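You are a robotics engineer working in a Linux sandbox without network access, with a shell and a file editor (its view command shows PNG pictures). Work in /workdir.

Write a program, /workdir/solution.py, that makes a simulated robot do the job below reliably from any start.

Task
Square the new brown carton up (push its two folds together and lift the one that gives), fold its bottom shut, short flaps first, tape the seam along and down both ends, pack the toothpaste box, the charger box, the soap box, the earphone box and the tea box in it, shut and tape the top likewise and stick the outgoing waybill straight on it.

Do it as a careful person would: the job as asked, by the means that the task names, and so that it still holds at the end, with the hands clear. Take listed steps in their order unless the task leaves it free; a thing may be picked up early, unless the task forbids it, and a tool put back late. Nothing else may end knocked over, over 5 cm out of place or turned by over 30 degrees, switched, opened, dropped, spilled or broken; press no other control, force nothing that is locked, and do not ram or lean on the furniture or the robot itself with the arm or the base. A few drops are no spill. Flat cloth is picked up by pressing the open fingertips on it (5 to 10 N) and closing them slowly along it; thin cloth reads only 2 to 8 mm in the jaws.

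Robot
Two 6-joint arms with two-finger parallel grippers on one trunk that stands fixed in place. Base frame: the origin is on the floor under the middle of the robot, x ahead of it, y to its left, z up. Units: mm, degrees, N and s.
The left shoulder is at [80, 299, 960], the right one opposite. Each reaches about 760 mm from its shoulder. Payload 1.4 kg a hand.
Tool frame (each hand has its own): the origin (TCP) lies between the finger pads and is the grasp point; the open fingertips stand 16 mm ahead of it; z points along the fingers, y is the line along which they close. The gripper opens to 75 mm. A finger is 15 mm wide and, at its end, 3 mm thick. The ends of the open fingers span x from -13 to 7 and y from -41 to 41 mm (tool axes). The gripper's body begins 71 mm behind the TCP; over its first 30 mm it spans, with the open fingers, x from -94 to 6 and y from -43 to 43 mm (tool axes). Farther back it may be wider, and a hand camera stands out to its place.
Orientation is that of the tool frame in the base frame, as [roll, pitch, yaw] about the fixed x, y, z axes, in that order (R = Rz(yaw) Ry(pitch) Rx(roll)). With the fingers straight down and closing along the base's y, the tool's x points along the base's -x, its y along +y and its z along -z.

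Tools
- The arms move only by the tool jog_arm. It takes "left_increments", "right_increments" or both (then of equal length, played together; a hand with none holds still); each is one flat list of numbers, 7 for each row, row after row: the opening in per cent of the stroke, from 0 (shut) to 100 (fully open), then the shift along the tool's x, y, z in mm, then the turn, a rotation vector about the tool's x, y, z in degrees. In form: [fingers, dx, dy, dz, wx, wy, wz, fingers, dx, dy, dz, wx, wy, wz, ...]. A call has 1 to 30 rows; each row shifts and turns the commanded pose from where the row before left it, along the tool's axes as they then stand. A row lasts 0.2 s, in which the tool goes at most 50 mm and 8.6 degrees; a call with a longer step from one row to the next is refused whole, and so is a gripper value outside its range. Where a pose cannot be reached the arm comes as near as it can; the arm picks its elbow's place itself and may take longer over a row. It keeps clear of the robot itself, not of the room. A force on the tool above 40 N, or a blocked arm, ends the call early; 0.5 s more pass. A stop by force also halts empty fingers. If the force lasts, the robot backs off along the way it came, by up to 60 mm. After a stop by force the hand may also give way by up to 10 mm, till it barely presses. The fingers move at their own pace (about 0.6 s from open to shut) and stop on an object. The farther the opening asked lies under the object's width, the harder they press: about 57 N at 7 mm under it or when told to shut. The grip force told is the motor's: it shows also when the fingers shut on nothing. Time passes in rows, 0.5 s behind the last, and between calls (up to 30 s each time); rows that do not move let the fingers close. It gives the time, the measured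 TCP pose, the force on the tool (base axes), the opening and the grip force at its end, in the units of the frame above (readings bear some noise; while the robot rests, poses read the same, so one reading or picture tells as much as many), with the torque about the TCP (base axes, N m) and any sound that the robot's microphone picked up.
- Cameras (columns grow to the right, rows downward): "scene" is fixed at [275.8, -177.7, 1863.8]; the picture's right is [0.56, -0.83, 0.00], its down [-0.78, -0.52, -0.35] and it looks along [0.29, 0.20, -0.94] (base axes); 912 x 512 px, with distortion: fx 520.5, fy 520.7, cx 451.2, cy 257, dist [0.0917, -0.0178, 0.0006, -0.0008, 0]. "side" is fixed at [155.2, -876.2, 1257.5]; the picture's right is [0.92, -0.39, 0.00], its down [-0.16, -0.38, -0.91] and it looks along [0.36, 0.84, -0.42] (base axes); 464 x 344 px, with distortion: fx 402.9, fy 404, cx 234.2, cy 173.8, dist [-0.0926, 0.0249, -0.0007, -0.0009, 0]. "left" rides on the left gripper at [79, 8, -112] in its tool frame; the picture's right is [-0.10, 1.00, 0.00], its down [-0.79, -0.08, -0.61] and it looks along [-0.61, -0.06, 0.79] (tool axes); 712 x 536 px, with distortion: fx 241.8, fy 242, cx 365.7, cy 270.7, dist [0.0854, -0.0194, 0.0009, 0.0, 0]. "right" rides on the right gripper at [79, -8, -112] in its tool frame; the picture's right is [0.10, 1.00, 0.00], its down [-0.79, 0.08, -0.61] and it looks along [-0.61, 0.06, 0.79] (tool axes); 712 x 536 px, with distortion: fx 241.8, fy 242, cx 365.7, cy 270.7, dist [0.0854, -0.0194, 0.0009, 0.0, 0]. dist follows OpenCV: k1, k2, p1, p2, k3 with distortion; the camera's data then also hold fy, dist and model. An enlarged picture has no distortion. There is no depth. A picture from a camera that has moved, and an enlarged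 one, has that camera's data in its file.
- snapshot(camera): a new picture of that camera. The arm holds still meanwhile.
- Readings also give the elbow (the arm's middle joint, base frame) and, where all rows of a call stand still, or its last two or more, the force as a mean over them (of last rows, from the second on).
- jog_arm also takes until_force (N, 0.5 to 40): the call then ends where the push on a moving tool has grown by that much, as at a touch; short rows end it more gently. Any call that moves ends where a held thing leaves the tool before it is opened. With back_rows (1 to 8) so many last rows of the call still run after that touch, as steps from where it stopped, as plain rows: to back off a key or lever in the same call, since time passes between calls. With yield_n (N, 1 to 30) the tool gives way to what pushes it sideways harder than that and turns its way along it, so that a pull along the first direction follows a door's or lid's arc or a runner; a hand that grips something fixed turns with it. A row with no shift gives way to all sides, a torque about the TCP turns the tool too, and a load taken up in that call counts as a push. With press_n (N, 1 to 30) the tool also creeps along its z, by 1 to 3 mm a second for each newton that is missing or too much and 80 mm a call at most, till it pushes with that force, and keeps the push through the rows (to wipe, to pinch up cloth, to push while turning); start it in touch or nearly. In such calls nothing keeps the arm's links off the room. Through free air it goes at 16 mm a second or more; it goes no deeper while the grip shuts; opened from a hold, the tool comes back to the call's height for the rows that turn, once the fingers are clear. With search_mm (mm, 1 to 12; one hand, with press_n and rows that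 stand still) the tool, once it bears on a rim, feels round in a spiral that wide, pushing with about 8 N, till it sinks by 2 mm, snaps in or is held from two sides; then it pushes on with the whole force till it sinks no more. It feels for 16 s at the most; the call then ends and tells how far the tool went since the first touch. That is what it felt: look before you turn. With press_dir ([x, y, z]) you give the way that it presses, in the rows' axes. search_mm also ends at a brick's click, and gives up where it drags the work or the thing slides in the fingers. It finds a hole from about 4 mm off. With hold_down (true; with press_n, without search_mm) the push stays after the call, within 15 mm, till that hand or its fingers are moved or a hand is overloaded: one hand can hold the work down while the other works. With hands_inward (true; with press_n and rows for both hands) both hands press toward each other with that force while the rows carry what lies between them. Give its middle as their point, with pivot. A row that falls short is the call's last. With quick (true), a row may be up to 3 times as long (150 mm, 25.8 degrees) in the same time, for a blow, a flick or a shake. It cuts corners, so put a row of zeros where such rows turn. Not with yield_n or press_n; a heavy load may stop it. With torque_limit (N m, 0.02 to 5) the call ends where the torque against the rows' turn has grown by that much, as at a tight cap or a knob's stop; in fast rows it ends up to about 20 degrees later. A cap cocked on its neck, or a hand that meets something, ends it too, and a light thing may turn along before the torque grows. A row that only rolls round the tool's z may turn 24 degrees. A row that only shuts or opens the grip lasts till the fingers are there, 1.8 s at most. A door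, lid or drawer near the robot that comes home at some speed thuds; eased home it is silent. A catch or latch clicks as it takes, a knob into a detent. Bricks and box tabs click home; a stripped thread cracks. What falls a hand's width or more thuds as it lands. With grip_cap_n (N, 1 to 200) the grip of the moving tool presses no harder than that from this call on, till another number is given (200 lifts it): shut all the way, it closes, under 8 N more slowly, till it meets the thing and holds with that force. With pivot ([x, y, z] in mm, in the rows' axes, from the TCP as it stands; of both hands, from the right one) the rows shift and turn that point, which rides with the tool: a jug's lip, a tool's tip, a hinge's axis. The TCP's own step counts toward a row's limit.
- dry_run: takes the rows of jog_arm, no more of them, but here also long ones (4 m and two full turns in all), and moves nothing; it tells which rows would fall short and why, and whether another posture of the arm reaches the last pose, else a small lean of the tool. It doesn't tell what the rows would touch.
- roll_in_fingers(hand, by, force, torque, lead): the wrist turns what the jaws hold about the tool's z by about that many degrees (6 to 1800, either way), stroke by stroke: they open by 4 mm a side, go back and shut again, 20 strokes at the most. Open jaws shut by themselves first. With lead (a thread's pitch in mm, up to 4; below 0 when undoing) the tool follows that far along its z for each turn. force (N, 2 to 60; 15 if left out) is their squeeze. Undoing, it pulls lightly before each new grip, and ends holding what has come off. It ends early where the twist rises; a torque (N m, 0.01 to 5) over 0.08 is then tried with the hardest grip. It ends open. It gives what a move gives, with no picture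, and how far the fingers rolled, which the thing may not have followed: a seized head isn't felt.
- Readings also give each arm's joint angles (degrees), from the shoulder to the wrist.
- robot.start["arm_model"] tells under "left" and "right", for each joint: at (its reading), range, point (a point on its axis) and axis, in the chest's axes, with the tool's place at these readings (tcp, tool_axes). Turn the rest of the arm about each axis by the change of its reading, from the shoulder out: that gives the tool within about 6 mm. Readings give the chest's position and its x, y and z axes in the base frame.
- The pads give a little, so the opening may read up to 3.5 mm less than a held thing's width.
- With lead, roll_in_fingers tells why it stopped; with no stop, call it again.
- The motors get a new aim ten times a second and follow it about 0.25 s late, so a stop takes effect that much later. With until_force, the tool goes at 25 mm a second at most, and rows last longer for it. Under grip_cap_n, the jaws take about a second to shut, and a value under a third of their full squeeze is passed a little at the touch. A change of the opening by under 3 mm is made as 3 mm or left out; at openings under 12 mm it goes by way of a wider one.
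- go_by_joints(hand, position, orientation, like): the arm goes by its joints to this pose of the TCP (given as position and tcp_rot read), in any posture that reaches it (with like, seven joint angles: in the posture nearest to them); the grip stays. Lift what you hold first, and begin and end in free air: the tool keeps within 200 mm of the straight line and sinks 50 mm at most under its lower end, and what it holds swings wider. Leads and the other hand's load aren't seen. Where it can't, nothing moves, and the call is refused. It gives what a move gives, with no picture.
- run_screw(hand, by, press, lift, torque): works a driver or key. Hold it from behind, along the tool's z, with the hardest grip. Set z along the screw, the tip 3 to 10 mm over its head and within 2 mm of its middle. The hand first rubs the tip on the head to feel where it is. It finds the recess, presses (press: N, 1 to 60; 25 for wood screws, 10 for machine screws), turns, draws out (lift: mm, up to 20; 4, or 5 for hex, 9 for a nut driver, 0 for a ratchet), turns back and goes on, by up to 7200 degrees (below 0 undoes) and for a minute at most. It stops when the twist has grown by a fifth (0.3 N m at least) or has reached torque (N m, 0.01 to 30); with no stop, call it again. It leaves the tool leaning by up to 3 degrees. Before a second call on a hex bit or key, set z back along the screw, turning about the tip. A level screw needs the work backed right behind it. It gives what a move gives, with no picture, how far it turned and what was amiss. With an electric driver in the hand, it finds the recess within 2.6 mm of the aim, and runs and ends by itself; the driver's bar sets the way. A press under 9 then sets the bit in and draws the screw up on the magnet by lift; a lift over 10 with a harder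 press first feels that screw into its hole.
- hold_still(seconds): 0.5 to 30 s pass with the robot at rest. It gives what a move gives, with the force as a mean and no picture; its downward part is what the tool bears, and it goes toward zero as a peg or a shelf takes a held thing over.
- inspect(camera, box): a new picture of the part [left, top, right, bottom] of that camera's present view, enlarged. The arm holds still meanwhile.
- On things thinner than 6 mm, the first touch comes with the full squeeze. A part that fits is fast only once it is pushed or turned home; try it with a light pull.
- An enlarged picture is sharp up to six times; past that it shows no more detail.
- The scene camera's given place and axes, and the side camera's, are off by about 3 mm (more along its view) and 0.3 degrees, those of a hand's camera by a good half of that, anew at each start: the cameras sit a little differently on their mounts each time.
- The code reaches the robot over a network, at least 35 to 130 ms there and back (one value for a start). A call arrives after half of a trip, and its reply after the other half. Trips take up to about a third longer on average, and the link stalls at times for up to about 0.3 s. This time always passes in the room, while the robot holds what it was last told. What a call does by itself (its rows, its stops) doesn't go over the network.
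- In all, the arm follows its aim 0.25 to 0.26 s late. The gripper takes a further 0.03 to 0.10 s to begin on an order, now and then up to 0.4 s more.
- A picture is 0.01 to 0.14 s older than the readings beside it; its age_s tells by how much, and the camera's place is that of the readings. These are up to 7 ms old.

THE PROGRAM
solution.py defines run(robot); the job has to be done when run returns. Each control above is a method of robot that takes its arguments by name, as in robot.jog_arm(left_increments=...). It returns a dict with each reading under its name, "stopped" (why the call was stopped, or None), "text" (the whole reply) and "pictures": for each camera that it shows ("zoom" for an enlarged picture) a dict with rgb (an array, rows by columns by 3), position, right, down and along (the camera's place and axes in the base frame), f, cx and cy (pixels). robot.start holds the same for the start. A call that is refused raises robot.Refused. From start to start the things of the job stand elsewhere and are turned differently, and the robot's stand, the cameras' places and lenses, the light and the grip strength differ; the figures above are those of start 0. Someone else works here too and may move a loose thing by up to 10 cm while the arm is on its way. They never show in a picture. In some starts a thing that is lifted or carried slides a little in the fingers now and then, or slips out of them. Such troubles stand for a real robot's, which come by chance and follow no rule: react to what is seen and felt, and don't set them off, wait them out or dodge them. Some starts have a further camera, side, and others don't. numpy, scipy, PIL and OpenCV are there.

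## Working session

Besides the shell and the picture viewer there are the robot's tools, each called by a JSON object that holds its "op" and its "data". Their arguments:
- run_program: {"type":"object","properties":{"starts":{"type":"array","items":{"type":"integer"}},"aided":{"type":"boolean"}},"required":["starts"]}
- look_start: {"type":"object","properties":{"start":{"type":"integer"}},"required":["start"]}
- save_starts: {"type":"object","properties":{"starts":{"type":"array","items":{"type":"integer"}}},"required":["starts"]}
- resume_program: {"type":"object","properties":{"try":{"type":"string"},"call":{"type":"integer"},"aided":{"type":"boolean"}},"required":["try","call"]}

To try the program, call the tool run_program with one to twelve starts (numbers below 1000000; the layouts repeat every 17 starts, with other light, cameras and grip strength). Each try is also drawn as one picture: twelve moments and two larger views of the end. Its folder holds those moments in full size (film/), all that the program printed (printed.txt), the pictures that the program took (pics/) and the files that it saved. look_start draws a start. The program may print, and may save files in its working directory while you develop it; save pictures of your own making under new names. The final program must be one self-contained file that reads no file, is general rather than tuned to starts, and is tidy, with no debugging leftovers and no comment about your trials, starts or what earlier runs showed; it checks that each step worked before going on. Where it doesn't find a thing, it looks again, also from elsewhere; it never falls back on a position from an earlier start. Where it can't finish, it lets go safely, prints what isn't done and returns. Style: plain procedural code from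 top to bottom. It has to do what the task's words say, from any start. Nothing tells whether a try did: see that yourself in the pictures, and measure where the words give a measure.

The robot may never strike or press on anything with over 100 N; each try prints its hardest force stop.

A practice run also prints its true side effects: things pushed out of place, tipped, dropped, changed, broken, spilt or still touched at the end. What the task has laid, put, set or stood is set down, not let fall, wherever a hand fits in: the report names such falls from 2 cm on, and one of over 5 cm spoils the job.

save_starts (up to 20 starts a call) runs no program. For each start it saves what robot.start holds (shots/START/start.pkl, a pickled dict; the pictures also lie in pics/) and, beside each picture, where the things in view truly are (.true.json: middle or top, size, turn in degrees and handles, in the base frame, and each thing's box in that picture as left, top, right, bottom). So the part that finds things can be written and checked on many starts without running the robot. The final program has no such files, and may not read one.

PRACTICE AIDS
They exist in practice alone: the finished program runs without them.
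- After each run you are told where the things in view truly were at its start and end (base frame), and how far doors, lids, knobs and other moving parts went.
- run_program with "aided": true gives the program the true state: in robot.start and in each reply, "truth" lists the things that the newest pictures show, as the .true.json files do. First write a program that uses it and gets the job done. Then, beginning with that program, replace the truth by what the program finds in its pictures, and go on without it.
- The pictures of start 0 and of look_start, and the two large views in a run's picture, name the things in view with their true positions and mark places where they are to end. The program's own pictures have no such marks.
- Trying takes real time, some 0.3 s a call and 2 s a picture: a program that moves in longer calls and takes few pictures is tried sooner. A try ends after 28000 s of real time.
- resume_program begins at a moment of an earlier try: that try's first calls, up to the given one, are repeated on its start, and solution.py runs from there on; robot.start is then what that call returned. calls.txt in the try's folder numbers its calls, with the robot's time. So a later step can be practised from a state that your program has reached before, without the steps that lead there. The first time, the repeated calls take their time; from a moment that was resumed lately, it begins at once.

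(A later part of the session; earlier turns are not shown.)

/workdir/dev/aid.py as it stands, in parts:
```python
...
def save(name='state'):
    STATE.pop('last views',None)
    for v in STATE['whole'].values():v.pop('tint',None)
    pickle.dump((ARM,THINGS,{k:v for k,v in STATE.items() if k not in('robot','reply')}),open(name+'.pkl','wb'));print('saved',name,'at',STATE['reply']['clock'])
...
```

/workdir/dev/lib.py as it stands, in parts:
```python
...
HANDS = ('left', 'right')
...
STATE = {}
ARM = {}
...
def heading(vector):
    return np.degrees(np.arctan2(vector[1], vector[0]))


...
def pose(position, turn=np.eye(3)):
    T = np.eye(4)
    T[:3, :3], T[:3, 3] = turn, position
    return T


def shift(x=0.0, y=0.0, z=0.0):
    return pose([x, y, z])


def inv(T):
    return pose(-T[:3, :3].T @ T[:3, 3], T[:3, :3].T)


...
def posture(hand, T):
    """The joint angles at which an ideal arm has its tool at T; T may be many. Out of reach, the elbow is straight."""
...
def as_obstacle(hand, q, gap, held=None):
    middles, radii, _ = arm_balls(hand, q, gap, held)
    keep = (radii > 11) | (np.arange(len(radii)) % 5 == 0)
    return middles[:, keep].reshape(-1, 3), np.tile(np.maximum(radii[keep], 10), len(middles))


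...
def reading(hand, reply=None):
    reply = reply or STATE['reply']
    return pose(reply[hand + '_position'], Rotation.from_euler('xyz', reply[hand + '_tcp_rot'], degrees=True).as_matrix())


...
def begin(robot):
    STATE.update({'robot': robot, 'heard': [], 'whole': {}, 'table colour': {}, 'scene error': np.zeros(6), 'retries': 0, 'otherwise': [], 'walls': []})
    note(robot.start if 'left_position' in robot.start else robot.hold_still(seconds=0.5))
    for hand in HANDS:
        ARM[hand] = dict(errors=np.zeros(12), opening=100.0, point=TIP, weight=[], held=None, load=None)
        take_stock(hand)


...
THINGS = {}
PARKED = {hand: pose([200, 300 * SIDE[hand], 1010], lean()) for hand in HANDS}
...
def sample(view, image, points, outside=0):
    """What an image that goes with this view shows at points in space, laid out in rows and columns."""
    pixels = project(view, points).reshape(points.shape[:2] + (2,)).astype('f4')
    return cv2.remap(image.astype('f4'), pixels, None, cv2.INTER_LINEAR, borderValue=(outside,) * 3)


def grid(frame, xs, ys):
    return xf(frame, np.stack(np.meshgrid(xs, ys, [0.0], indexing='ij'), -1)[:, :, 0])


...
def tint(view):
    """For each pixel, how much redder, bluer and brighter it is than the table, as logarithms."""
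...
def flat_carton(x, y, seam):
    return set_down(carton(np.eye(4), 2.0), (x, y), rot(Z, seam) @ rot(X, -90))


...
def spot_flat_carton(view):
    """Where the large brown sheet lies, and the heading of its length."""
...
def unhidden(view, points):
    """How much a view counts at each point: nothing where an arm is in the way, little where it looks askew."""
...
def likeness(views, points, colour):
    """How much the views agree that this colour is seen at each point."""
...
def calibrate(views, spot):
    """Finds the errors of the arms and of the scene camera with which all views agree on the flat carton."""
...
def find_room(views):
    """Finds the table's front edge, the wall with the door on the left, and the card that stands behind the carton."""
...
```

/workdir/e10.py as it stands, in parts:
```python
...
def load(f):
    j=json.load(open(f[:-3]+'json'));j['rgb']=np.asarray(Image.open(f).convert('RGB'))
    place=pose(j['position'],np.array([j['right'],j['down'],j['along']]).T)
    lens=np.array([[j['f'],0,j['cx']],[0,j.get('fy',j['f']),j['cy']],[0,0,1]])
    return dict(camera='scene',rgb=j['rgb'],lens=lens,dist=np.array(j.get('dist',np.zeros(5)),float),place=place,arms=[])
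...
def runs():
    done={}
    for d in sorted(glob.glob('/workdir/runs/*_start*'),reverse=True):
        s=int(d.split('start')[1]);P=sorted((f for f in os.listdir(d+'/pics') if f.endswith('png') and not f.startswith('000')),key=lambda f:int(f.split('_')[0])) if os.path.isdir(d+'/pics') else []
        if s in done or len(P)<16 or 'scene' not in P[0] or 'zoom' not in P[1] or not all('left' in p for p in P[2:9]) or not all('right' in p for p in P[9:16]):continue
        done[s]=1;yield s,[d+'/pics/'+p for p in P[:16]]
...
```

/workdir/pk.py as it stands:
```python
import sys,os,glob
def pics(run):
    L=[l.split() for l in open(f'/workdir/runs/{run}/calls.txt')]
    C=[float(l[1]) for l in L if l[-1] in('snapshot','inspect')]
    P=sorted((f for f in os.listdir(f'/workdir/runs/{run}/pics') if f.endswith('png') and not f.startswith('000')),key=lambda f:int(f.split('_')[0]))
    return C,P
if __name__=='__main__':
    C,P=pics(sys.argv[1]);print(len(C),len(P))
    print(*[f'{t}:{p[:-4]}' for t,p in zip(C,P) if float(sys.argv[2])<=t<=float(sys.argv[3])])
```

{"op": "run_program", "data": {"starts": [226,234,211,212], "aided": true}}

```text
start 226: the program ran to its end; ended at 757 s after 691 calls; force stops 2, the hardest at 44 N; side effects: none; picture: runs/148_start226/film.png
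truly, at the start (base frame, mm): new brown carton middle [350.0, 60.0, 752.0], turned -90.0 degrees; toothpaste box middle [250.0, 403.0, 767.0], turned -106.0 degrees; new brown carton inside top [305.0, 60.0, 828.0], turned -90.0 degrees; charger box middle [538.0, 76.0, 767.0], turned -22.0 degrees; soap box middle [374.0, 387.0, 765.0], turned 83.0 degrees; earphone box middle [506.0, 279.0, 764.0], turned 173.0 degrees; tea box middle [236.0, 237.0, 770.0], turned -86.0 degrees; outgoing waybill middle [340.0, -455.0, 825.0], turned -90.0 degrees; new brown carton back bottom flap middle [261.0, -90.0, 761.0], turned to 0.0 degrees (shut 90.0, open 0.0); new brown carton front bottom flap middle [261.0, 60.0, 752.0], turned to 0.0 degrees (shut 90.0, open 0.0); new brown carton back wall middle [350.0, -90.0, 761.0], turned to 178.0 degrees (shut 90.0, open 0.0); new brown carton left bottom flap middle [265.0, 95.0, 758.0], turned to 0.0 degrees (shut 90.0, open 0.0); new brown carton right bottom flap middle [265.0, -125.0, 754.0], turned to -0.0 degrees (shut 90.0, open 0.0); new brown carton left wall middle [350.0, 95.0, 758.0], turned to 2.0 degrees (shut 90.0, open 0.0); new brown carton right wall middle [350.0, -125.0, 754.0], turned to 2.0 degrees (shut 90.0, open 0.0); new brown carton back top flap middle [439.0, -90.0, 761.0], turned to 0.0 degrees (shut 90.0, open 0.0)
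truly, at the end (base frame, mm): new brown carton middle [312.0, -115.0, 876.0], turned -37.0 degrees; toothpaste box middle [250.0, 403.0, 767.0], turned -106.0 degrees; new brown carton inside top [357.0, -54.0, 921.0], turned -37.0 degrees; charger box middle [526.0, 413.0, 767.0], turned 86.0 degrees; soap box middle [374.0, 387.0, 765.0], turned 83.0 degrees; earphone box middle [506.0, 279.0, 764.0], turned 173.0 degrees; tea box middle [268.0, 277.0, 770.0], turned -89.0 degrees; outgoing waybill middle [340.0, -455.0, 825.0], turned -90.0 degrees; new brown carton front bottom flap middle [330.0, -91.0, 950.0], turned to 53.2 degrees (shut 90.0, open 0.0); door lever middle [39.0, 522.0, 1021.0], turned to -0.0 degrees (shut 0.0, open 40.0); new brown carton right bottom flap middle [414.0, -97.0, 924.0], turned to 88.7 degrees (shut 90.0, open 0.0); new brown carton front top flap middle [312.0, -115.0, 788.0], turned to 1.4 degrees (shut 90.0, open 0.0); new brown carton left bottom flap middle [297.0, -7.0, 924.0], turned to 89.4 degrees (shut 90.0, open 0.0); new brown carton right wall middle [445.0, -119.0, 876.0], turned to 91.9 degrees (shut 90.0, open 0.0); label feeder middle [376.0, -455.0, 787.0], turned -90.0 degrees; new brown carton back bottom flap middle [381.0, -14.0, 950.0], turned to 53.3 degrees (shut 90.0, open 0.0)
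truly, parts that move: new brown carton back bottom flap turns from 90 (shut) to 0 (open) degrees: 0 at the start, -11.3 to 90.3 on the way, 53.3 at the end; new brown carton front bottom flap turns from 90 (shut) to 0 (open) degrees: 0 at the start, -0.3 to 90.3 on the way, 53.2 at the end; new brown carton back wall turns from 90 (shut) to 0 (open) degrees: 178 at the start, 45 to 178 on the way, 88.1 at the end; new brown carton left bottom flap turns from 90 (shut) to 0 (open) degrees: 0 at the start, 0 to 147.4 on the way, 89.4 at the end; new brown carton right bottom flap turns from 90 (shut) to 0 (open) degrees: -0 at the start, -0 to 144.2 on the way, 88.7 at the end; new brown carton left wall turns from 90 (shut) to 0 (open) degrees: 2 at the start, 2 to 110.8 on the way, 91.9 at the end; new brown carton right wall turns from 90 (shut) to 0 (open) degrees: 2 at the start, 2 to 135 on the way, 91.9 at the end; new brown carton back top flap turns from 90 (shut) to 0 (open) degrees: 0 at the start, -0.7 to 1.4 on the way, -0.6 at the end
STEP 8 tape the bottom | cuts 2 retries 8 | Stopped: no room to hold the gun.

start 234: the program ran to its end; ended at 1815 s after 1547 calls; force stops 0; side effects: none; picture: runs/148_start234/film.png
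truly, at the start (base frame, mm): new brown carton middle [381.0, 122.0, 752.0], turned -77.0 degrees; toothpaste box middle [364.0, 427.0, 767.0], turned -64.0 degrees; new brown carton inside top [338.0, 112.0, 828.0], turned -77.0 degrees; charger box middle [571.0, 468.0, 767.0], turned -26.0 degrees; soap box middle [629.0, 335.0, 765.0], turned -42.0 degrees; earphone box middle [556.0, 224.0, 764.0], turned 77.0 degrees; tea box middle [671.0, 159.0, 770.0], turned -74.0 degrees; outgoing waybill middle [379.0, -427.0, 825.0], turned -78.0 degrees; new brown carton back bottom flap middle [329.0, -44.0, 761.0], turned to 0.0 degrees (shut 90.0, open 0.0); new brown carton right bottom flap middle [341.0, -77.0, 754.0], turned to -0.0 degrees (shut 90.0, open 0.0); new brown carton front bottom flap middle [295.0, 102.0, 752.0], turned to 0.0 degrees (shut 90.0, open 0.0); new brown carton left bottom flap middle [291.0, 137.0, 758.0], turned to 0.0 degrees (shut 90.0, open 0.0); new brown carton back wall middle [415.0, -24.0, 761.0], turned to 178.0 degrees (shut 90.0, open 0.0); new brown carton right wall middle [423.0, -58.0, 754.0], turned to 2.0 degrees (shut 90.0, open 0.0); new brown carton left wall middle [373.0, 156.0, 758.0], turned to 2.0 degrees (shut 90.0, open 0.0); new brown carton left top flap middle [456.0, 176.0, 758.0], turned to 0.0 degrees (shut 90.0, open 0.0)
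truly, at the end (base frame, mm): new brown carton middle [481.0, -12.0, 802.0], turned -127.0 degrees; earphone box middle [357.0, 9.0, 801.0], turned 56.0 degrees; tea box middle [428.0, 3.0, 811.0], turned 51.0 degrees; outgoing waybill middle [450.0, 9.0, 855.0], turned -36.0 degrees; door lever middle [139.0, 572.0, 1021.0], turned to -0.0 degrees (shut 0.0, open 40.0); label feeder middle [415.0, -419.0, 787.0], turned -78.0 degrees; new brown carton back wall middle [358.0, 80.0, 802.0], turned to 90.4 degrees (shut 90.0, open 0.0); new brown carton back top flap middle [389.0, 57.0, 853.0], turned to 89.7 degrees (shut 90.0, open 0.0); new brown carton right wall middle [352.0, -55.0, 802.0], turned to 89.6 degrees (shut 90.0, open 0.0); new brown carton right top flap middle [375.0, -25.0, 849.0], turned to 90.0 degrees (shut 90.0, open 0.0); new brown carton left top flap middle [464.0, 93.0, 849.0], turned to 90.0 degrees (shut 90.0, open 0.0); new brown carton left wall middle [487.0, 123.0, 802.0], turned to 89.6 degrees (shut 90.0, open 0.0); blue tape gun middle [509.0, -262.0, 779.0], turned -2.0 degrees; new brown carton front top flap middle [451.0, 11.0, 853.0], turned to 90.3 degrees (shut 90.0, open 0.0); new brown carton right bottom flap middle [375.0, -25.0, 755.0], turned to 89.7 degrees (shut 90.0, open 0.0); door middle [-150.0, 572.0, 999.0], turned to 0.0 degrees (shut 0.0, open 100.0)
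truly, parts that move: new brown carton back bottom flap turns from 90 (shut) to 0 (open) degrees: 0 at the start, -10.3 to 90.3 on the way, 90 at the end; new brown carton right bottom flap turns from 90 (shut) to 0 (open) degrees: -0 at the start, -0 to 145.3 on the way, 89.7 at the end; new brown carton front bottom flap turns from 90 (shut) to 0 (open) degrees: 0 at the start, -0.1 to 90.4 on the way, 90 at the end; new brown carton left bottom flap turns from 90 (shut) to 0 (open) degrees: 0 at the start, -0.5 to 150.5 on the way, 89.7 at the end; new brown carton back wall turns from 90 (shut) to 0 (open) degrees: 178 at the start, 45 to 178 on the way, 90.4 at the end; new brown carton right wall turns from 90 (shut) to 0 (open) degrees: 2 at the start, 2 to 135 on the way, 89.6 at the end; new brown carton left wall turns from 90 (shut) to 0 (open) degrees: 2 at the start, 2 to 109.9 on the way, 89.6 at the end; new brown carton left top flap turns from 90 (shut) to 0 (open) degrees: 0 at the start, -1 to 138.7 on the way, 90 at the end
STEP 23 have the waybill straight | cuts 1 retries 3 | Done.

start 211: the program ran to its end; ended at 1627 s after 1424 calls; force stops 1, the hardest at 40 N; side effects: none; picture: runs/148_start211/film.png
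truly, at the start (base frame, mm): new brown carton middle [351.0, 118.0, 752.0], turned -98.0 degrees; toothpaste box middle [257.0, 386.0, 767.0], turned 73.0 degrees; new brown carton inside top [307.0, 124.0, 828.0], turned -98.0 degrees; charger box middle [368.0, 294.0, 767.0], turned 155.0 degrees; soap box middle [396.0, 424.0, 765.0], turned -115.0 degrees; earphone box middle [592.0, 277.0, 764.0], turned -49.0 degrees; tea box middle [546.0, 425.0, 770.0], turned 71.0 degrees; outgoing waybill middle [471.0, -422.0, 825.0], turned -103.0 degrees; new brown carton back bottom flap middle [242.0, -18.0, 761.0], turned to 0.0 degrees (shut 90.0, open 0.0); new brown carton back wall middle [330.0, -31.0, 761.0], turned to 178.0 degrees (shut 90.0, open 0.0); new brown carton front bottom flap middle [263.0, 130.0, 752.0], turned to 0.0 degrees (shut 90.0, open 0.0); new brown carton back top flap middle [418.0, -43.0, 761.0], turned to 0.0 degrees (shut 90.0, open 0.0); new brown carton left bottom flap middle [272.0, 165.0, 758.0], turned to 0.0 degrees (shut 90.0, open 0.0); new brown carton left wall middle [356.0, 153.0, 758.0], turned to 2.0 degrees (shut 90.0, open 0.0); new brown carton front top flap middle [439.0, 105.0, 752.0], turned to 0.0 degrees (shut 90.0, open 0.0); new brown carton left top flap middle [440.0, 141.0, 758.0], turned to 0.0 degrees (shut 90.0, open 0.0)
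truly, at the end (base frame, mm): new brown carton middle [476.0, -6.0, 802.0], turned -128.0 degrees; earphone box middle [355.0, 19.0, 802.0], turned -126.0 degrees; tea box middle [426.0, 3.0, 811.0], turned -128.0 degrees; outgoing waybill middle [445.0, 19.0, 855.0], turned -37.0 degrees; blue tape gun middle [363.0, -250.0, 779.0], turned 5.0 degrees; door lever middle [39.0, 572.0, 1021.0], turned to -0.0 degrees (shut 0.0, open 40.0); new brown carton back wall middle [353.0, 86.0, 802.0], turned to 91.0 degrees (shut 90.0, open 0.0); new brown carton back top flap middle [383.0, 63.0, 853.0], turned to 89.5 degrees (shut 90.0, open 0.0); new brown carton right wall middle [346.0, -48.0, 802.0], turned to 89.0 degrees (shut 90.0, open 0.0); new brown carton right top flap middle [369.0, -18.0, 849.0], turned to 90.0 degrees (shut 90.0, open 0.0); new brown carton left top flap middle [460.0, 98.0, 849.0], turned to 90.0 degrees (shut 90.0, open 0.0); new brown carton left wall middle [483.0, 128.0, 802.0], turned to 89.0 degrees (shut 90.0, open 0.0); label feeder middle [506.0, -430.0, 787.0], turned -103.0 degrees; new brown carton front top flap middle [446.0, 17.0, 853.0], turned to 90.3 degrees (shut 90.0, open 0.0); new brown carton right bottom flap middle [369.0, -18.0, 755.0], turned to 89.7 degrees (shut 90.0, open 0.0)
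truly, parts that move: new brown carton back bottom flap turns from 90 (shut) to 0 (open) degrees: 0 at the start, -11.2 to 90.3 on the way, 90 at the end; new brown carton back wall turns from 90 (shut) to 0 (open) degrees: 178 at the start, 45 to 178 on the way, 91 at the end; new brown carton front bottom flap turns from 90 (shut) to 0 (open) degrees: 0 at the start, -0.9 to 90.3 on the way, 90 at the end; new brown carton back top flap turns from 90 (shut) to 0 (open) degrees: 0 at the start, -10.7 to 90.3 on the way, 89.5 at the end; new brown carton left bottom flap turns from 90 (shut) to 0 (open) degrees: 0 at the start, 0 to 144.9 on the way, 89.7 at the end; new brown carton left wall turns from 90 (shut) to 0 (open) degrees: 2 at the start, 2 to 107.9 on the way, 89 at the end; new brown carton front top flap turns from 90 (shut) to 0 (open) degrees: 0 at the start, -8.6 to 90.3 on the way, 90.3 at the end; new brown carton left top flap turns from 90 (shut) to 0 (open) degrees: 0 at the start, -1.2 to 145.2 on the way, 90 at the end
STEP 23 have the waybill straight | cuts 1 retries 1 | Done.

start 212: the program ran to its end; ended at 1593 s after 1391 calls; force stops 0; side effects: none; picture: runs/148_start212/film.png
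truly, at the start (base frame, mm): new brown carton middle [366.0, 127.0, 752.0], turned -100.0 degrees; toothpaste box middle [290.0, 407.0, 767.0], turned 110.0 degrees; new brown carton inside top [322.0, 135.0, 829.0], turned -100.0 degrees; charger box middle [393.0, 397.0, 767.0], turned -82.0 degrees; soap box middle [471.0, 513.0, 765.0], turned 105.0 degrees; earphone box middle [586.0, 466.0, 764.0], turned 48.0 degrees; tea box middle [513.0, 292.0, 770.0], turned 4.0 degrees; outgoing waybill middle [274.0, -367.0, 825.0], turned -85.0 degrees; new brown carton back bottom flap middle [252.0, -5.0, 761.0], turned to 0.0 degrees (shut 90.0, open 0.0); new brown carton back wall middle [339.0, -20.0, 761.0], turned to 178.0 degrees (shut 90.0, open 0.0); new brown carton right bottom flap middle [249.0, -40.0, 754.0], turned to -0.0 degrees (shut 90.0, open 0.0); new brown carton right wall middle [333.0, -55.0, 754.0], turned to 2.0 degrees (shut 90.0, open 0.0); new brown carton front bottom flap middle [278.0, 143.0, 752.0], turned to -0.0 degrees (shut 90.0, open 0.0); new brown carton left bottom flap middle [288.0, 177.0, 758.0], turned to 0.0 degrees (shut 90.0, open 0.0); new brown carton back top flap middle [426.0, -36.0, 761.0], turned to 0.0 degrees (shut 90.0, open 0.0); new brown carton left wall middle [372.0, 162.0, 758.0], turned to 2.0 degrees (shut 90.0, open 0.0)
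truly, at the end (base frame, mm): new brown carton middle [484.0, -3.0, 802.0], turned -127.0 degrees; earphone box middle [363.0, 16.0, 801.0], turned -128.0 degrees; tea box middle [436.0, 6.0, 811.0], turned -127.0 degrees; outgoing waybill middle [446.0, 19.0, 855.0], turned -40.0 degrees; label feeder middle [310.0, -363.0, 787.0], turned -85.0 degrees; new brown carton back wall middle [359.0, 87.0, 802.0], turned to 91.4 degrees (shut 90.0, open 0.0); new brown carton back top flap middle [390.0, 64.0, 853.0], turned to 89.7 degrees (shut 90.0, open 0.0); new brown carton right wall middle [354.0, -47.0, 802.0], turned to 88.6 degrees (shut 90.0, open 0.0); blue tape gun middle [438.0, -217.0, 779.0], turned 0.0 degrees; door lever middle [39.0, 622.0, 1021.0], turned to -0.0 degrees (shut 0.0, open 40.0); new brown carton right top flap middle [376.0, -16.0, 849.0], turned to 90.0 degrees (shut 90.0, open 0.0); new brown carton left top flap middle [467.0, 100.0, 849.0], turned to 90.1 degrees (shut 90.0, open 0.0); new brown carton left wall middle [489.0, 131.0, 802.0], turned to 88.6 degrees (shut 90.0, open 0.0); new brown carton front top flap middle [453.0, 20.0, 853.0], turned to 90.3 degrees (shut 90.0, open 0.0); new brown carton right bottom flap middle [376.0, -16.0, 755.0], turned to 89.7 degrees (shut 90.0, open 0.0); folded orange t-shirt middle [398.0, -583.0, 781.0], turned -89.0 degrees
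truly, parts that move: new brown carton back bottom flap turns from 90 (shut) to 0 (open) degrees: 0 at the start, -11.3 to 90.4 on the way, 90 at the end; new brown carton back wall turns from 90 (shut) to 0 (open) degrees: 178 at the start, 45 to 178 on the way, 91.4 at the end; new brown carton right bottom flap turns from 90 (shut) to 0 (open) degrees: -0 at the start, -0 to 145.1 on the way, 89.7 at the end; new brown carton right wall turns from 90 (shut) to 0 (open) degrees: 2 at the start, 2 to 135 on the way, 88.6 at the end; new brown carton front bottom flap turns from 90 (shut) to 0 (open) degrees: -0 at the start, -0 to 90.4 on the way, 90 at the end; new brown carton left bottom flap turns from 90 (shut) to 0 (open) degrees: 0 at the start, 0 to 151.1 on the way, 89.7 at the end; new brown carton back top flap turns from 90 (shut) to 0 (open) degrees: 0 at the start, -8.3 to 90.3 on the way, 89.7 at the end; new brown carton left wall turns from 90 (shut) to 0 (open) degrees: 2 at the start, 2 to 107.3 on the way, 88.6 at the end
STEP 23 have the waybill straight | cuts 0 retries 0 | Done.
```

```bash
cd /workdir && sed -n '/STEP 8/,$p' runs/148_start226/log.txt | cut -c1-220; echo ------; grep -n -B4 -A3 "^cut short\|^again" runs/148_start234/log.txt | cut -c1-200; echo -----;  grep -n -B4 -A3 "^cut short" runs/148_start211/log.txt | cut -c1-200; grep -B3 CUT runs/148_start211/trace.txt runs/148_start226/trace.txt | cut -c1-260
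```

```text
STEP 8 tape the bottom
  near gun 0.55 [-2. -1.] -1
hold the gun -6 3
again: no room to hold the gun
  found [350. -52.] 143.3 91.8 [90. 90. 52. 57.  0.  0.  0.  0.] 1.0
rest th 91.9 [355 -52 875] az 143 xz 0 Z [  0   0 100] fl [89 89 53 90] [-3 17 -3] [ 3 -1  0] give 19 9
  near gun 0.55 [-0. -0.] 0
hold the gun -6 3
again: no room to hold the gun
  found [350. -52.] 143.4 91.8 [90. 90. 52. 57.  0.  0.  0.  0.] 1.0
rest th 91.9 [355 -52 875] az 143 xz 0 Z [  0   0 100] fl [89 89 53 90] [-3 17 -3] [ 1  1 -1] give 18 6
  near gun 0.53 [-0. -0.] 0
hold the gun -6 3
again: no room to hold the gun
  found [350. -52.] 143.4 91.9 [90. 90. 52. 57.  0.  0.  0.  0.] 1.0
rest th 91.9 [355 -52 875] az 143 xz 0 Z [  0   0 100] fl [89 89 53 90] [-2 17 -2] [ 1 -1  1] give 18 7
  near gun 0.52 [0. 0.] 0
hold the gun -6 3
again: no room to hold the gun
  found [350. -52.] 143.5 91.9 [90. 90. 52. 57.  0.  0.  0.  0.] 1.0
rest th 91.9 [355 -52 875] az 143 xz 0 Z [  0   0 100] fl [89 89 53 90] [-2 17 -3] [ 3 -2  2] give 18 9
  near gun 0.59 [-0.  0.] 0
hold the gun -6 3
again: no room to hold the gun
Stopped: no room to hold the gun. Not done: tape the bottom; lay the carton on its side; stand it on its bottom; pack the toothpaste box; pack the charger box; pack the soap box; pack the earphone box; pack the tea box; 
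------
229-  near toothpaste box 0.44 [-2. -1.] -1
230-  alike 0.97 1429.0
231-  alike 0.93 1332.0
232-  gap 39.7 [1.7 0.9 1. ]
233:cut short: 13 stopped in row 5 (left hand): the held thing left the tool; the commanded pose is now the measured one
234:again: stopped in row 5 (left hand): the held thing left the tool; the commanded pose is now the measured one
235-  found [406. -49.] 141.4 91.4 [ 0.  0.  0.  0. 90. 90. 90. 90.] 0.96
236-rest th 90.6 [404 -52 802] az 140 xz 0 Z [  0   0 100] fl [1 0 1 0] [-1  1  2] [ 1 -3  1] give 5 6
237-  near toothpaste box 0.6 [1. 2.] -1
--
280-  alike 0.87 143.0
281-  gap 51.6 [4.7 1.8 2.3]
282-above th 90.6 [403 -52 802] az 140 xz 0 Z [  0   0 100] fl [ 1 -1  1  0] [ 2 -3  0] [ 2 -2  3] give 10 5
283-stuck th 90.6 [403 -52 802] az 140 xz 0 Z [  0   0 100] fl [ 1 -1  1  0] [ 1 -1 11] [ 2 -2  3] give 4 5
284:again lower 1
285-stuck th 90.6 [404 -51 803] az 140 xz 1 Z [  0   0 100] fl [ 1 -1  1  0] [10 -8 30] [ 2 -1  3] give 58 5
286:again lower 12
287-in th 90.6 [405 -53 803] az 140 xz 0 Z [  0   0 100] fl [ 1 -2  1  0] [1 0 7] [ 2 -1  3] give 11 5
288-out th 90.6 [405 -53 802] az 140 xz -0 Z [  0   0 100] fl [-1 -2  1  0] [ 0  1 -8] [ 2 -1  3] give 12 5
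289-  found [407. -51.] 141.1 91.4 [ 0.  0.  0.  0. 90. 90. 90. 90.] 0.96
-----
444-STEP 21 lay the waybill on
445-  near feeder 0.66 [-1. -2.] -1
446-pinch the label 78 (0, 1, 40, 0)
447-  label [-2.8  1.1  0.2 -0.2  0.   0. ] 0.91 0.9
448:cut short: 15 stopped in row 2 (right hand): the force on the tool passed its limit at 40 N (the readings are from after the stop); the commanded pose is now the measured one
449-  outline 160 1.0
450-  label [-0.6  7.4 -0.8 -0.8 -0.4  0.2] 0.99 0.97
451-  label [-0.1  3.2 -0.5  0.  -1.4 -0.1] 1.0 0.97
runs/148_start211/trace.txt-1498.3 settle<take_label<lay_label r at [ 422 -423  829] off [ 0  1 -1] give 3 F [ 0 -1  2] gap 33.8
runs/148_start211/trace.txt-1499.0 settle<take_label<lay_label r at [ 421 -423  829] off [-2  1 -1] give 2 F [ 2 -2 -3] gap 33.8
runs/148_start211/trace.txt-1499.8 settle<take_label<lay_label r at [ 421 -424  830] off [-1  0  0] give 9 F [ 0  0 -4] gap 33.8
runs/148_start211/trace.txt:1500.8 fingers<take_label<lay_label r at [ 426 -425  845] off [0 0 0] give 0 F [0 0 3] gap 0.0 CUT
--
runs/148_start226/trace.txt-155.6 fingers<pick<bring_near l at [531  78 763] off [-1  1  2] give 7 F [ 4 -3  2] gap 51.4
runs/148_start226/trace.txt-157.6 follow<pick<bring_near l at [528  79 828] off [-3  2 -2] give 14 F [12 -6  0] gap 51.4
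runs/148_start226/trace.txt-163.1 travel<put<bring_near l at [475 379 838] off [ 20 -91  18] give 93 F [  4 -33   9] gap 51.4
runs/148_start226/trace.txt:164.2 settle<put<bring_near l at [464 368 836] off [0 0 0] give 0 F [ 0 -4  1] gap 51.4 CUT
--
runs/148_start226/trace.txt-278.9 follow<pick<bring_near l at [254 268 842] off [-9  2  6] give 27 F [-2  2 -2] gap 47.5
runs/148_start226/trace.txt-284.2 travel<put<bring_near l at [425 453 854] off [ 20 -42  27] give 18 F [ -8 -13   0] gap 47.5
runs/148_start226/trace.txt-285.0 settle<put<bring_near l at [423 464 850] off [ 18 -31  23] give 54 F [  5 -27   5] gap 47.5
runs/148_start226/trace.txt:286.0 settle<put<bring_near l at [409 467 846] off [0 0 0] give 0 F [-4 -5  0] gap 47.5 CUT
```

```bash
cd /workdir && sed -n '1,/STEP 3/p' runs/148_start226/log.txt | cut -c1-200; sed -n 1,110p src/g_open.py; python pk.py 148_start226 140 300
```

```text
STEP 0 find the things
survey 0.49 0.66 0.64 0.37 0.37 0.54 0.62
  near toothpaste box 0.65 [-2.  2.] 0
  near tea box 0.68 [-6. -5.] 15
  near gun 0.56 [-6. -4.] 0
saved s1 at 95.0
STEP 1 lay the tape gun ready
take the gun 12 15
turn the gun 26 8394
  near gun 0.62 [-0.  1.] -1
take the gun 12 20
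  near gun 0.42 [6. 2.] 0
  alike 0.79 670.0
  alike 0.78 298.0
  gap 21.8 [-1.3 -0.2 -0.9]
saved s2 at 136.7
STEP 2 make room for the carton
  near charger box 0.59 [-2. -2.] 0
fetch a box 13 (0, 101)
  near charger box 0.66 [-0.  2.] -1
  alike 0.97 211.0
  alike 0.89 159.0
  gap 51.4 [-0.7  0.7  2.3]
put a box down 30 1810
cut short: 103 stopped in row 1 (left hand): the force on the tool passed its limit at 42 N (the readings are from after the stop); the commanded pose is now the measured one
again: stopped in row 1 (left hand): the force on the tool passed its limit at 42 N (the readings are from after the stop); the commanded pose is now the measured one
  found [345. -14.] 90.0 3.0 [0. 0. 0. 0. 0. 0. 0. 0.] 1.0
rest th 2.0 [350 -15 756] az 90 xz 0 Z [-100    0    0] fl [0 0 0 0] [ -2  11 -13] [ 0 -2  0] give 17 5
  near charger box 0.68 [-28.  12.] -3
fetch a box 14 (1, 80)
  near charger box 0.63 [ 0. -1.] 2
  alike 0.95 167.0
  alike 0.95 90.0
  gap 52.5 [ 5.4 -1.7  0.8]
put a box down 30 2121
  near tea box 0.38 [-0.  1.] 1
drag a box 68 3
press on a box 30 0
  near tea box 0.56 [ 8. -3.] 1
  near tea box 0.57 [ 0. -1.] -3
fetch a box 13 (0, 108)
  near tea box 0.68 [ 1. -1.] 2
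  alike 0.76 505.0
  alike 0.91 446.0
  gap 47.5 [-0.7  1.2 -0.2]
put a box down 30 1481
cut short: 34 stopped in row 1 (left hand): the force on the tool passed its limit at 44 N (the readings are from after the stop); the commanded pose is now the measured one
again: stopped in row 1 (left hand): the force on the tool passed its limit at 44 N (the readings are from after the stop); the commanded pose is now the measured one
  found [345. -14.] 89.9 3.3 [0. 0. 0. 0. 0. 0. 0. 0.] 1.0
rest th 2.0 [350 -15 756] az 90 xz 0 Z [-100    0    0] fl [0 0 0 0] [-3 15 -1] [ 0 -3  0] give 18 5
saved s3 at 308.1
STEP 3 square the carton up


# ---------------------------------------------------------------- handling the carton

def left_fold():
    """On the table under the lying carton's left fold: y points along the long walls, away from the carton."""
    box = STATE['carton']
    return pose(box['pose'][:3, 3] * [1, 1, 0] + TABLE * Z, rot(Z, seam_heading(box) - 90)) @ shift(0, (LENGTH + WIDTH * cos(box['corner'])) / 2)


def at_left_fold(F, pitch, aside, slide, up, roll=35):
    return F @ placed([aside, -slide, up], rot(Y, -pitch) @ rot(X, -roll) @ lean(), TIP - 3 * Y)


def site_of(box):
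    return np.r_[box['pose'][:2, 3], seam_heading(box)]


def drag_carton(site, span):
    """Slides the carton to a site under two fingertips, which press on its top this far from its middle."""
    box = STATE['carton']
    top = corners(panels(box))[..., 2].max() - 1
    stations = 2 + int(np.abs(site - site_of(box)) @ [1, 1, 2] / 60)
    frames = [pose([*at[:2], top], rot(Z, at[2] - 90)) for at in np.linspace(site_of(box), site, stations)]
    options = [(inward, tilt, ahead) for inward in (0, 30, 60) for tilt in (0, 10, 20, 30, 40) for ahead in (-30, 0, 30)]
    ways, other = {}, None
    for hand in HANDS:
        tries = np.array([[placed(xf(F, [ahead, span * SIDE[hand], 0]), lean(-inward * SIDE[hand], tilt), TIP) for F in frames]
                          for inward, tilt, ahead in options])
        scores = rate(hand, np.concatenate([shift(z=25) @ tries[:, :1], tries], 1), surroundings('carton'), 0)
        ways[hand] = choose('press on the carton', tries, np.minimum(scores, 20) + [sin(o[0]) * o[1] / 4 - abs(o[2]) / 10 for o in options])
    bring({hand: shift(z=25) @ ways[hand][0] for hand in HANDS}, 0)
    if carton_moved():
        return drag_carton(site, span)
    follow(10, **{hand: [way[0], (way[0], -8 * Z)] for hand, way in ways.items()})
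    for k in [*range(1, stations), -1, -1]:
        if k < 0 and max(np.linalg.norm(off_aim(hand)) for hand in HANDS) < 10:
            break
        follow(10, **{hand: (way[k], 2.5 * unit(way[k][:3, 3] - way[k - 1][:3, 3]) - 8 * Z) for hand, way in ways.items()})
        for hand in HANDS:
            trim(hand, Z, 0.7, turning=False)
        report('dragged')
    for hand in HANDS:
        relax(hand)
    follow(10, **{hand: [way[-1], lifted(hand, 45, way[-1])] for hand, way in ways.items()})
    STATE['carton'] = moved(box, site, 1, 0, 0)


def move_carton(site, span, within=40):
    """Drags the carton until it stands at the site. It turns less than the fingertips do."""
    for _ in range(4):
        off = site - site_of(STATE['carton'])
        if np.abs(off) @ [1, 1, 3] < within:
            return
        drag_carton(site + off * [0, 0, 0.2], span)
        withdraw()
    fail('the carton does not slide')


def flat_site():
    return np.array([max(375, STATE['front'] + 90), 10, 90])


def working_room():
    """The part of the table that the carton and the left hand at its fold need."""
    x, y, _ = flat_site()
    return [block([x + 15, y, TABLE], 0, [310, 400, 10]), block([x, y + 190, TABLE], 0, [130, 150, 10])]


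def slide_flat_carton():
    """Slides the flat carton to where both arms are strong, square to the robot."""
    now, best = site_of(STATE['carton']), flat_site()
    sites = [best + [x, y, seam] for x in range(-10, 61, 10) for y in range(-30, 61, 10) for seam in (-5, 0, 5)]

    def sheet(site):
        return [block([*site[:2], TABLE], site[2], [374, 252, 10])]

    site = choose('lay the carton', sites, [50 + min(20, room_for(sheet(site))) + min(0, room_for(sheet((site + now) / 2)))
                                            - np.abs(site - best) @ [0.4, 0.2, 1] for site in sites])
    move_carton(site, 115, 32)


def push_folds_together(force, roll):
    """Squeezes the flat carton between the shut fingers and lifts it until it gives."""
    F = left_fold()
    along, free = F[:3, 1], surroundings('carton')

    def right_at(pitch, aside, slide, angle, up=0):
        place = [aside, -slide - LENGTH - 3 - WIDTH * cos(angle), 140 * sin(angle) + up]
        return F @ placed(place, rot(Y, -pitch) @ rot(X, 3 + angle / 6) @ lean(), TIP + 3 * Y)

    options = [(pitch, aside) for pitch in (0, 8, 16, 24, 32) for aside in (0, -15, 15)]
    cost = np.array([pitch / 4 + abs(aside) / 5 for pitch, aside in options])
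    low = choose('reach the left fold', options, np.minimum(15, rate(
        'left', [[at_left_fold(F, *o, slide, 0) for slide in (-10, 60)] for o in options], free, 0) + 12) - cost + 12)
    high = choose('reach the right fold', options, np.minimum(15, rate(
        'right', [[right_at(*o, 8, 0), right_at(*o, 60, 100)] for o in options], free, 0) + 6) - cost + 12)

    def left(slide, up, push=None, down=0):
        T = at_left_fold(F, *low, slide, up + table['left'], roll)
        return T if push is None else (T, -push * along - down * Z)

    def right(slide, angle, up, push=None, down=0):
        T = right_at(*high, slide, angle, up + table['right'])
        return T if push is None else (T, push * along - down * Z)

    def width():
        return (xf(where('left'), TIP) - xf(where('right'), TIP)) @ along

    table = {'left': 0, 'right': 0}
253 253
141.0:119_left 146.4:122_left 146.5:123_scene 150.1:127_left 153.8:131_left 186.6:156_zoom 186.8:157_scene 186.9:158_side 191.2:161_left 196.8:165_left 196.9:166_scene 203.0:173_left 212.9:186_left 239.3:202_left 252.5:213_left 254.9:216_left 261.6:219_left 261.7:220_scene 267.6:227_left 275.2:236_left
```

View /workdir/runs/148_start226/film.png

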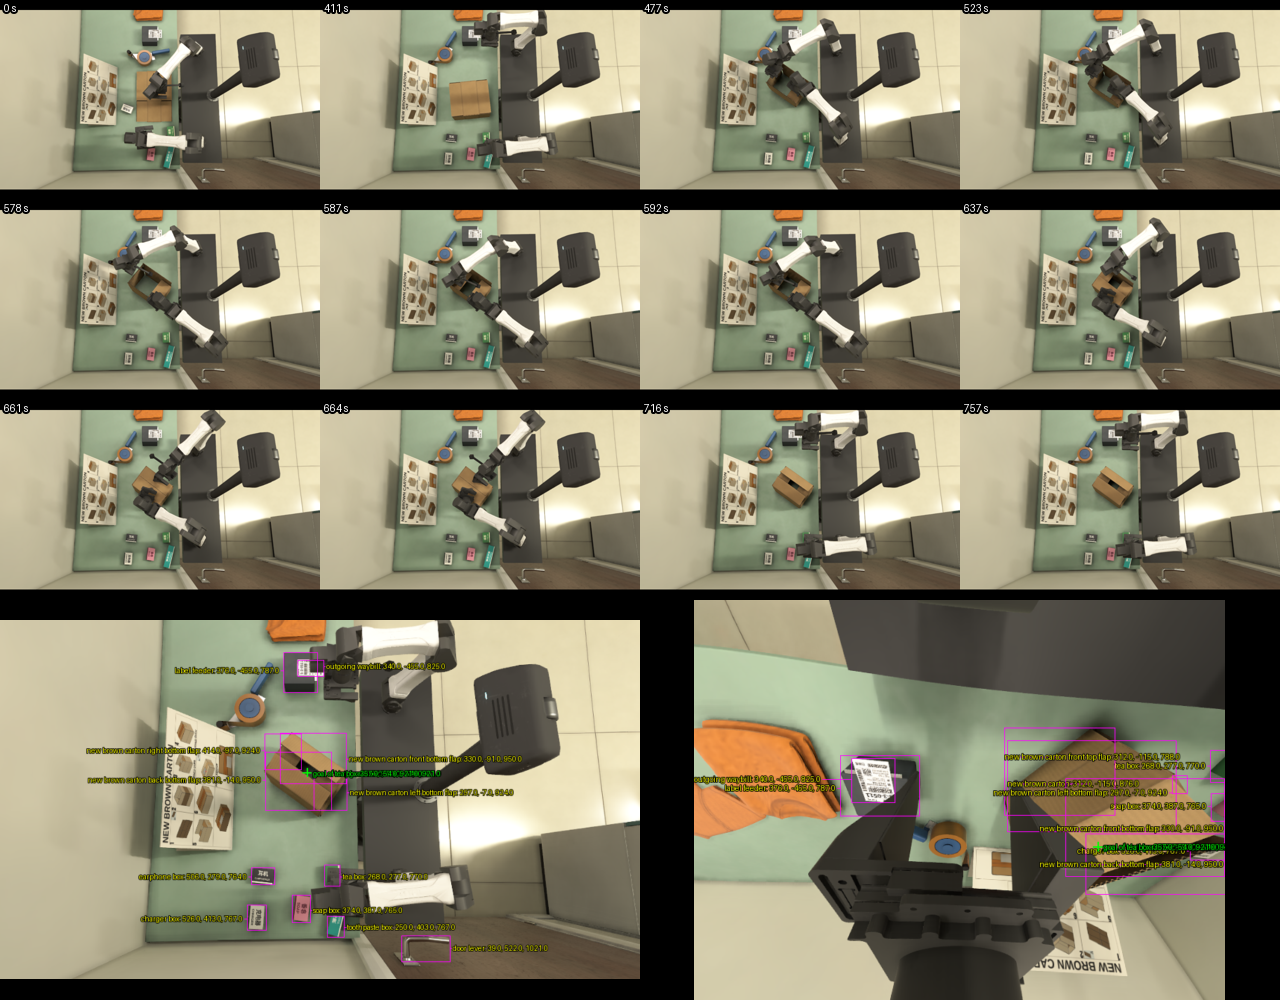

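```bash
cd /workdir && cat > e13.py <<'E'
import sys,glob,pickle;sys.path.insert(0,'/workdir/dev')
import lib;from lib import *
np.set_printoptions(precision=0,suppress=True,linewidth=170)
rows=[]
for f in sorted(glob.glob('/workdir/runs/1[1-9]*_start*/s1.pkl')):
    a,t,s=pickle.load(open(f,'rb'));n=int(f.split('start')[1].split('/')[0])
    if len(s['walls'])<3:continue
    m,R,h=s['walls'][2];rows.append((n%17,n,s['front'],s['left'],m,round(heading(R[:,1])-90),h[1].round()))
for r in sorted(rows,key=lambda r:r[:2]):
    if r[0] in (5,13,7,3):print(*r)
E
python e13.py
```

```text
3 37 228 492 [838. -63. 872.] -1 204.0
3 54 228 496 [838. -55. 872.] 0 208.0
3 88 228 492 [838. -56. 872.] 0 206.0
5 39 160 484 [760. -22. 872.] -1 210.0
5 56 168 488 [756. -26. 872.] 0 208.0
5 90 160 488 [758. -32. 872.] 0 214.0
5 209 160 488 [756. -24. 872.] 0 206.0
5 226 160 612 [758. -28. 872.] 0 210.0
7 41 164 536 [763. -39. 872.] -16 209.0
7 75 160 536 [761. -46. 872.] -16 208.0
7 92 160 532 [759. -46. 872.] -16 207.0
7 211 164 532 [761. -42. 872.] -16 208.0
13 47 272 544 [908. 131. 872.] -2 206.0
13 98 268 544 [904. 113. 872.] -2 188.0
13 234 272 544 [908. 127. 872.] -2 206.0
```

```bash
cd /workdir && cat > sv.py <<'E'
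# offline survey from the pictures of any run
import sys,glob,json,os,pickle;sys.path.insert(0,'/workdir/dev')
import lib;from lib import *
from PIL import Image
from e10 import load,runs
lib.debug=lambda *a:None
st=pickle.load(open('/workdir/shots/0/start.pkl','rb'));M={}
for h in HANDS:
    p=st['pictures'][h];M[h]=inv(reading(h,st))@pose(p['position'],np.array([p['right'],p['down'],p['along']]).T)
class R:start=st
def survey_views(P):
    begin(R);THINGS.clear();d=os.path.dirname(P[0])
    A=sorted((f for f in os.listdir(d) if f.endswith('png') and not f.startswith('000')),key=lambda f:int(f.split('_')[0]))
    parked={h:as_obstacle(h,posture(h,PARKED[h]),75) for h in HANDS};V=[]
    for f in P:
        v=load(f);h=f.split('_')[-1][:-4]
        if h in HANDS:v.update(camera=h,q=posture(h,v['place']@inv(M[h])),place=M[h],gap=75)
        v['arms']=[parked[k] for k in HANDS if k!=h];V.append(v)
    STATE['whole']={'scene':V[0]}
    return V
if __name__=='__main__':
    for n in range(1000,1020,5):
        s=pickle.load(open(f'/workdir/shots/{n}/start.pkl','rb'));p=s['pictures']['left'];print(np.abs(inv(reading('left',s))@pose(p['position'],np.array([p['right'],p['down'],p['along']]).T)-M['left']).max())
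    from multiprocessing import Pool
    def one(a):
        s,P=a;V=survey_views(P)
        try:spot=spot_flat_carton(V[0]);spot=calibrate(V[1:],spot)
        except Exception as e:return s,None
        return s,(P,spot,STATE['scene error'],{h:ARM[h]['errors'] for h in HANDS})
    with Pool(8) as p:C=dict(p.map(one,list(runs())))
    pickle.dump(C,open('/workdir/view/cal2.pkl','wb'));print(len(C),[s for s in C if C[s] is None])
E
nproc; time OMP_NUM_THREADS=1 python sv.py
```

```text
2
0.8669754390432161
0.37754395512308747
0.7074937711899452
0.9174140746316368
109 []
real	3m44.285s
user	7m13.385s
sys	0m5.371s
```

```bash
cd /workdir && cat > e14.py <<'E'
from sv import *
C=pickle.load(open('/workdir/view/cal2.pkl','rb'))
def setup(s):
    P,spot,e,a=C[s];V=survey_views(P);STATE['scene error']=e
    for h in HANDS:ARM[h]['errors']=a[h]
    STATE['carton']=flat_carton(*spot);return V
if __name__=='__main__':
    out={}
    for s in C:
        V=setup(s);find_room(V)
        xs,ys=np.arange(100,1100,4),np.arange(-500,700,4);pts=grid(shift(z=TABLE),xs,ys)
        m,R_,h=STATE['walls'][2]
        W=np.array([unhidden(v,pts) for v in V])
        out[s]=(STATE['front'],STATE['left'],m,h,likeness(V,pts,np.zeros(3)).astype('f2'),sample(V[0],tint(V[0]).transpose(1,2,0),pts).astype('f2'),W[0].astype('f2'))
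    pickle.dump(out,open('/tmp/room.pkl','wb'))
    for L in range(17):print(L,*[f'{s}:{o[0]}/{o[1]}/{o[2][0]:.0f}/{o[3][1]:.0f}' for s,o in out.items() if s%17==L])
E
time python e14.py
```

```text
0 221:316/532/924/211 102:316/532/926/209 85:312/532/926/211 51:312/528/926/209 34:312/532/925/207 0:312/532/925/212
1 222:280/588/893/202 205:280/588/893/206 103:280/584/895/206 86:280/584/895/205 69:276/588/893/202 52:280/584/893/206 35:276/584/893/202 18:280/588/891/206
2 223:316/596/920/210 206:316/588/920/208 104:316/588/920/208 87:316/592/922/206 70:316/588/922/212 53:316/592/920/208 36:316/596/918/208 19:312/588/922/206
3 224:228/496/840/208 207:228/492/838/206 88:228/492/838/210 54:228/492/838/208 37:224/492/838/208 20:228/488/840/208
4 225:220/536/818/212 208:216/536/814/208 89:216/536/818/210 55:216/540/818/210 38:220/672/816/210 21:216/540/816/214
5 226:172/612/756/208 209:176/488/758/212 90:172/488/758/214 56:172/488/756/210 39:172/484/762/214
6 227:268/492/898/219 210:268/488/900/207 91:268/488/902/211 74:268/488/900/207 57:268/492/900/211 40:268/492/900/213 23:272/488/898/209
7 211:168/532/761/208 228:172/536/767/207 92:172/532/757/209 75:172/536/761/208 41:172/540/765/209 24:172/536/761/206
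8 212:168/584/804/213 229:172/584/800/215 93:172/584/802/207 76:168/584/800/209 59:172/584/800/211 42:172/580/800/213 25:168/584/798/213
9 230:144/528/738/204 213:144/532/738/204 94:148/532/738/208 77:144/532/740/210 60:148/528/740/210 43:144/532/742/210 9:144/524/742/208
10 231:268/536/910/212 214:268/536/910/206 112:268/532/914/212 95:268/532/914/212 78:268/536/910/206 61:272/536/910/210 44:268/536/912/210 27:268/536/912/210
11 232:224/540/794/208 215:224/540/790/212 96:220/544/792/208 79:220/540/788/210 62:220/540/790/206 45:220/540/792/210 28:220/540/790/210
12 233:220/432/810/210 216:220/436/810/212 97:224/436/812/210 80:220/436/812/212 46:224/436/810/212 29:224/432/814/208
13 234:272/544/908/206 217:268/544/904/208 98:272/544/904/208 81:276/540/906/206 47:272/544/908/208 30:272/544/902/208
14 218:224/540/816/210 99:224/536/820/210 82:220/536/814/214 48:224/540/818/210 31:228/540/818/210
15 219:220/484/800/212 100:216/480/800/210 83:220/484/806/212 49:216/484/802/214 32:220/480/802/208
16 220:324/536/920/210 101:324/532/920/210 84:324/536/920/212 50:324/532/918/210 33:324/532/918/210 16:324/536/920/210
real	3m8.343s
user	5m40.254s
sys	0m1.674s
```

```bash
cd /workdir && cat > e15.py <<'E'
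import pickle,numpy as np,cv2
from PIL import Image
out=pickle.load(open('/tmp/room.pkl','rb'));ims=[]
for s in (226,38,209,48):
    f,l,m,h,L,t,w=out[s];L=L.astype('f4');t=t.astype('f4')
    a=np.dstack([L]*3)*255;a[L>.3]*=[.6,1,.6]
    b=np.clip(128+t[...,[0,2,1]]*[600,100,600],0,255)
    ims.append(np.vstack([a[::-1,::-1],b[::-1,::-1]]))
Image.fromarray(np.hstack(ims).astype('u1')).resize((1500,625)).save('view/m.png')
E
python e15.py
```

```text
(no output)
```

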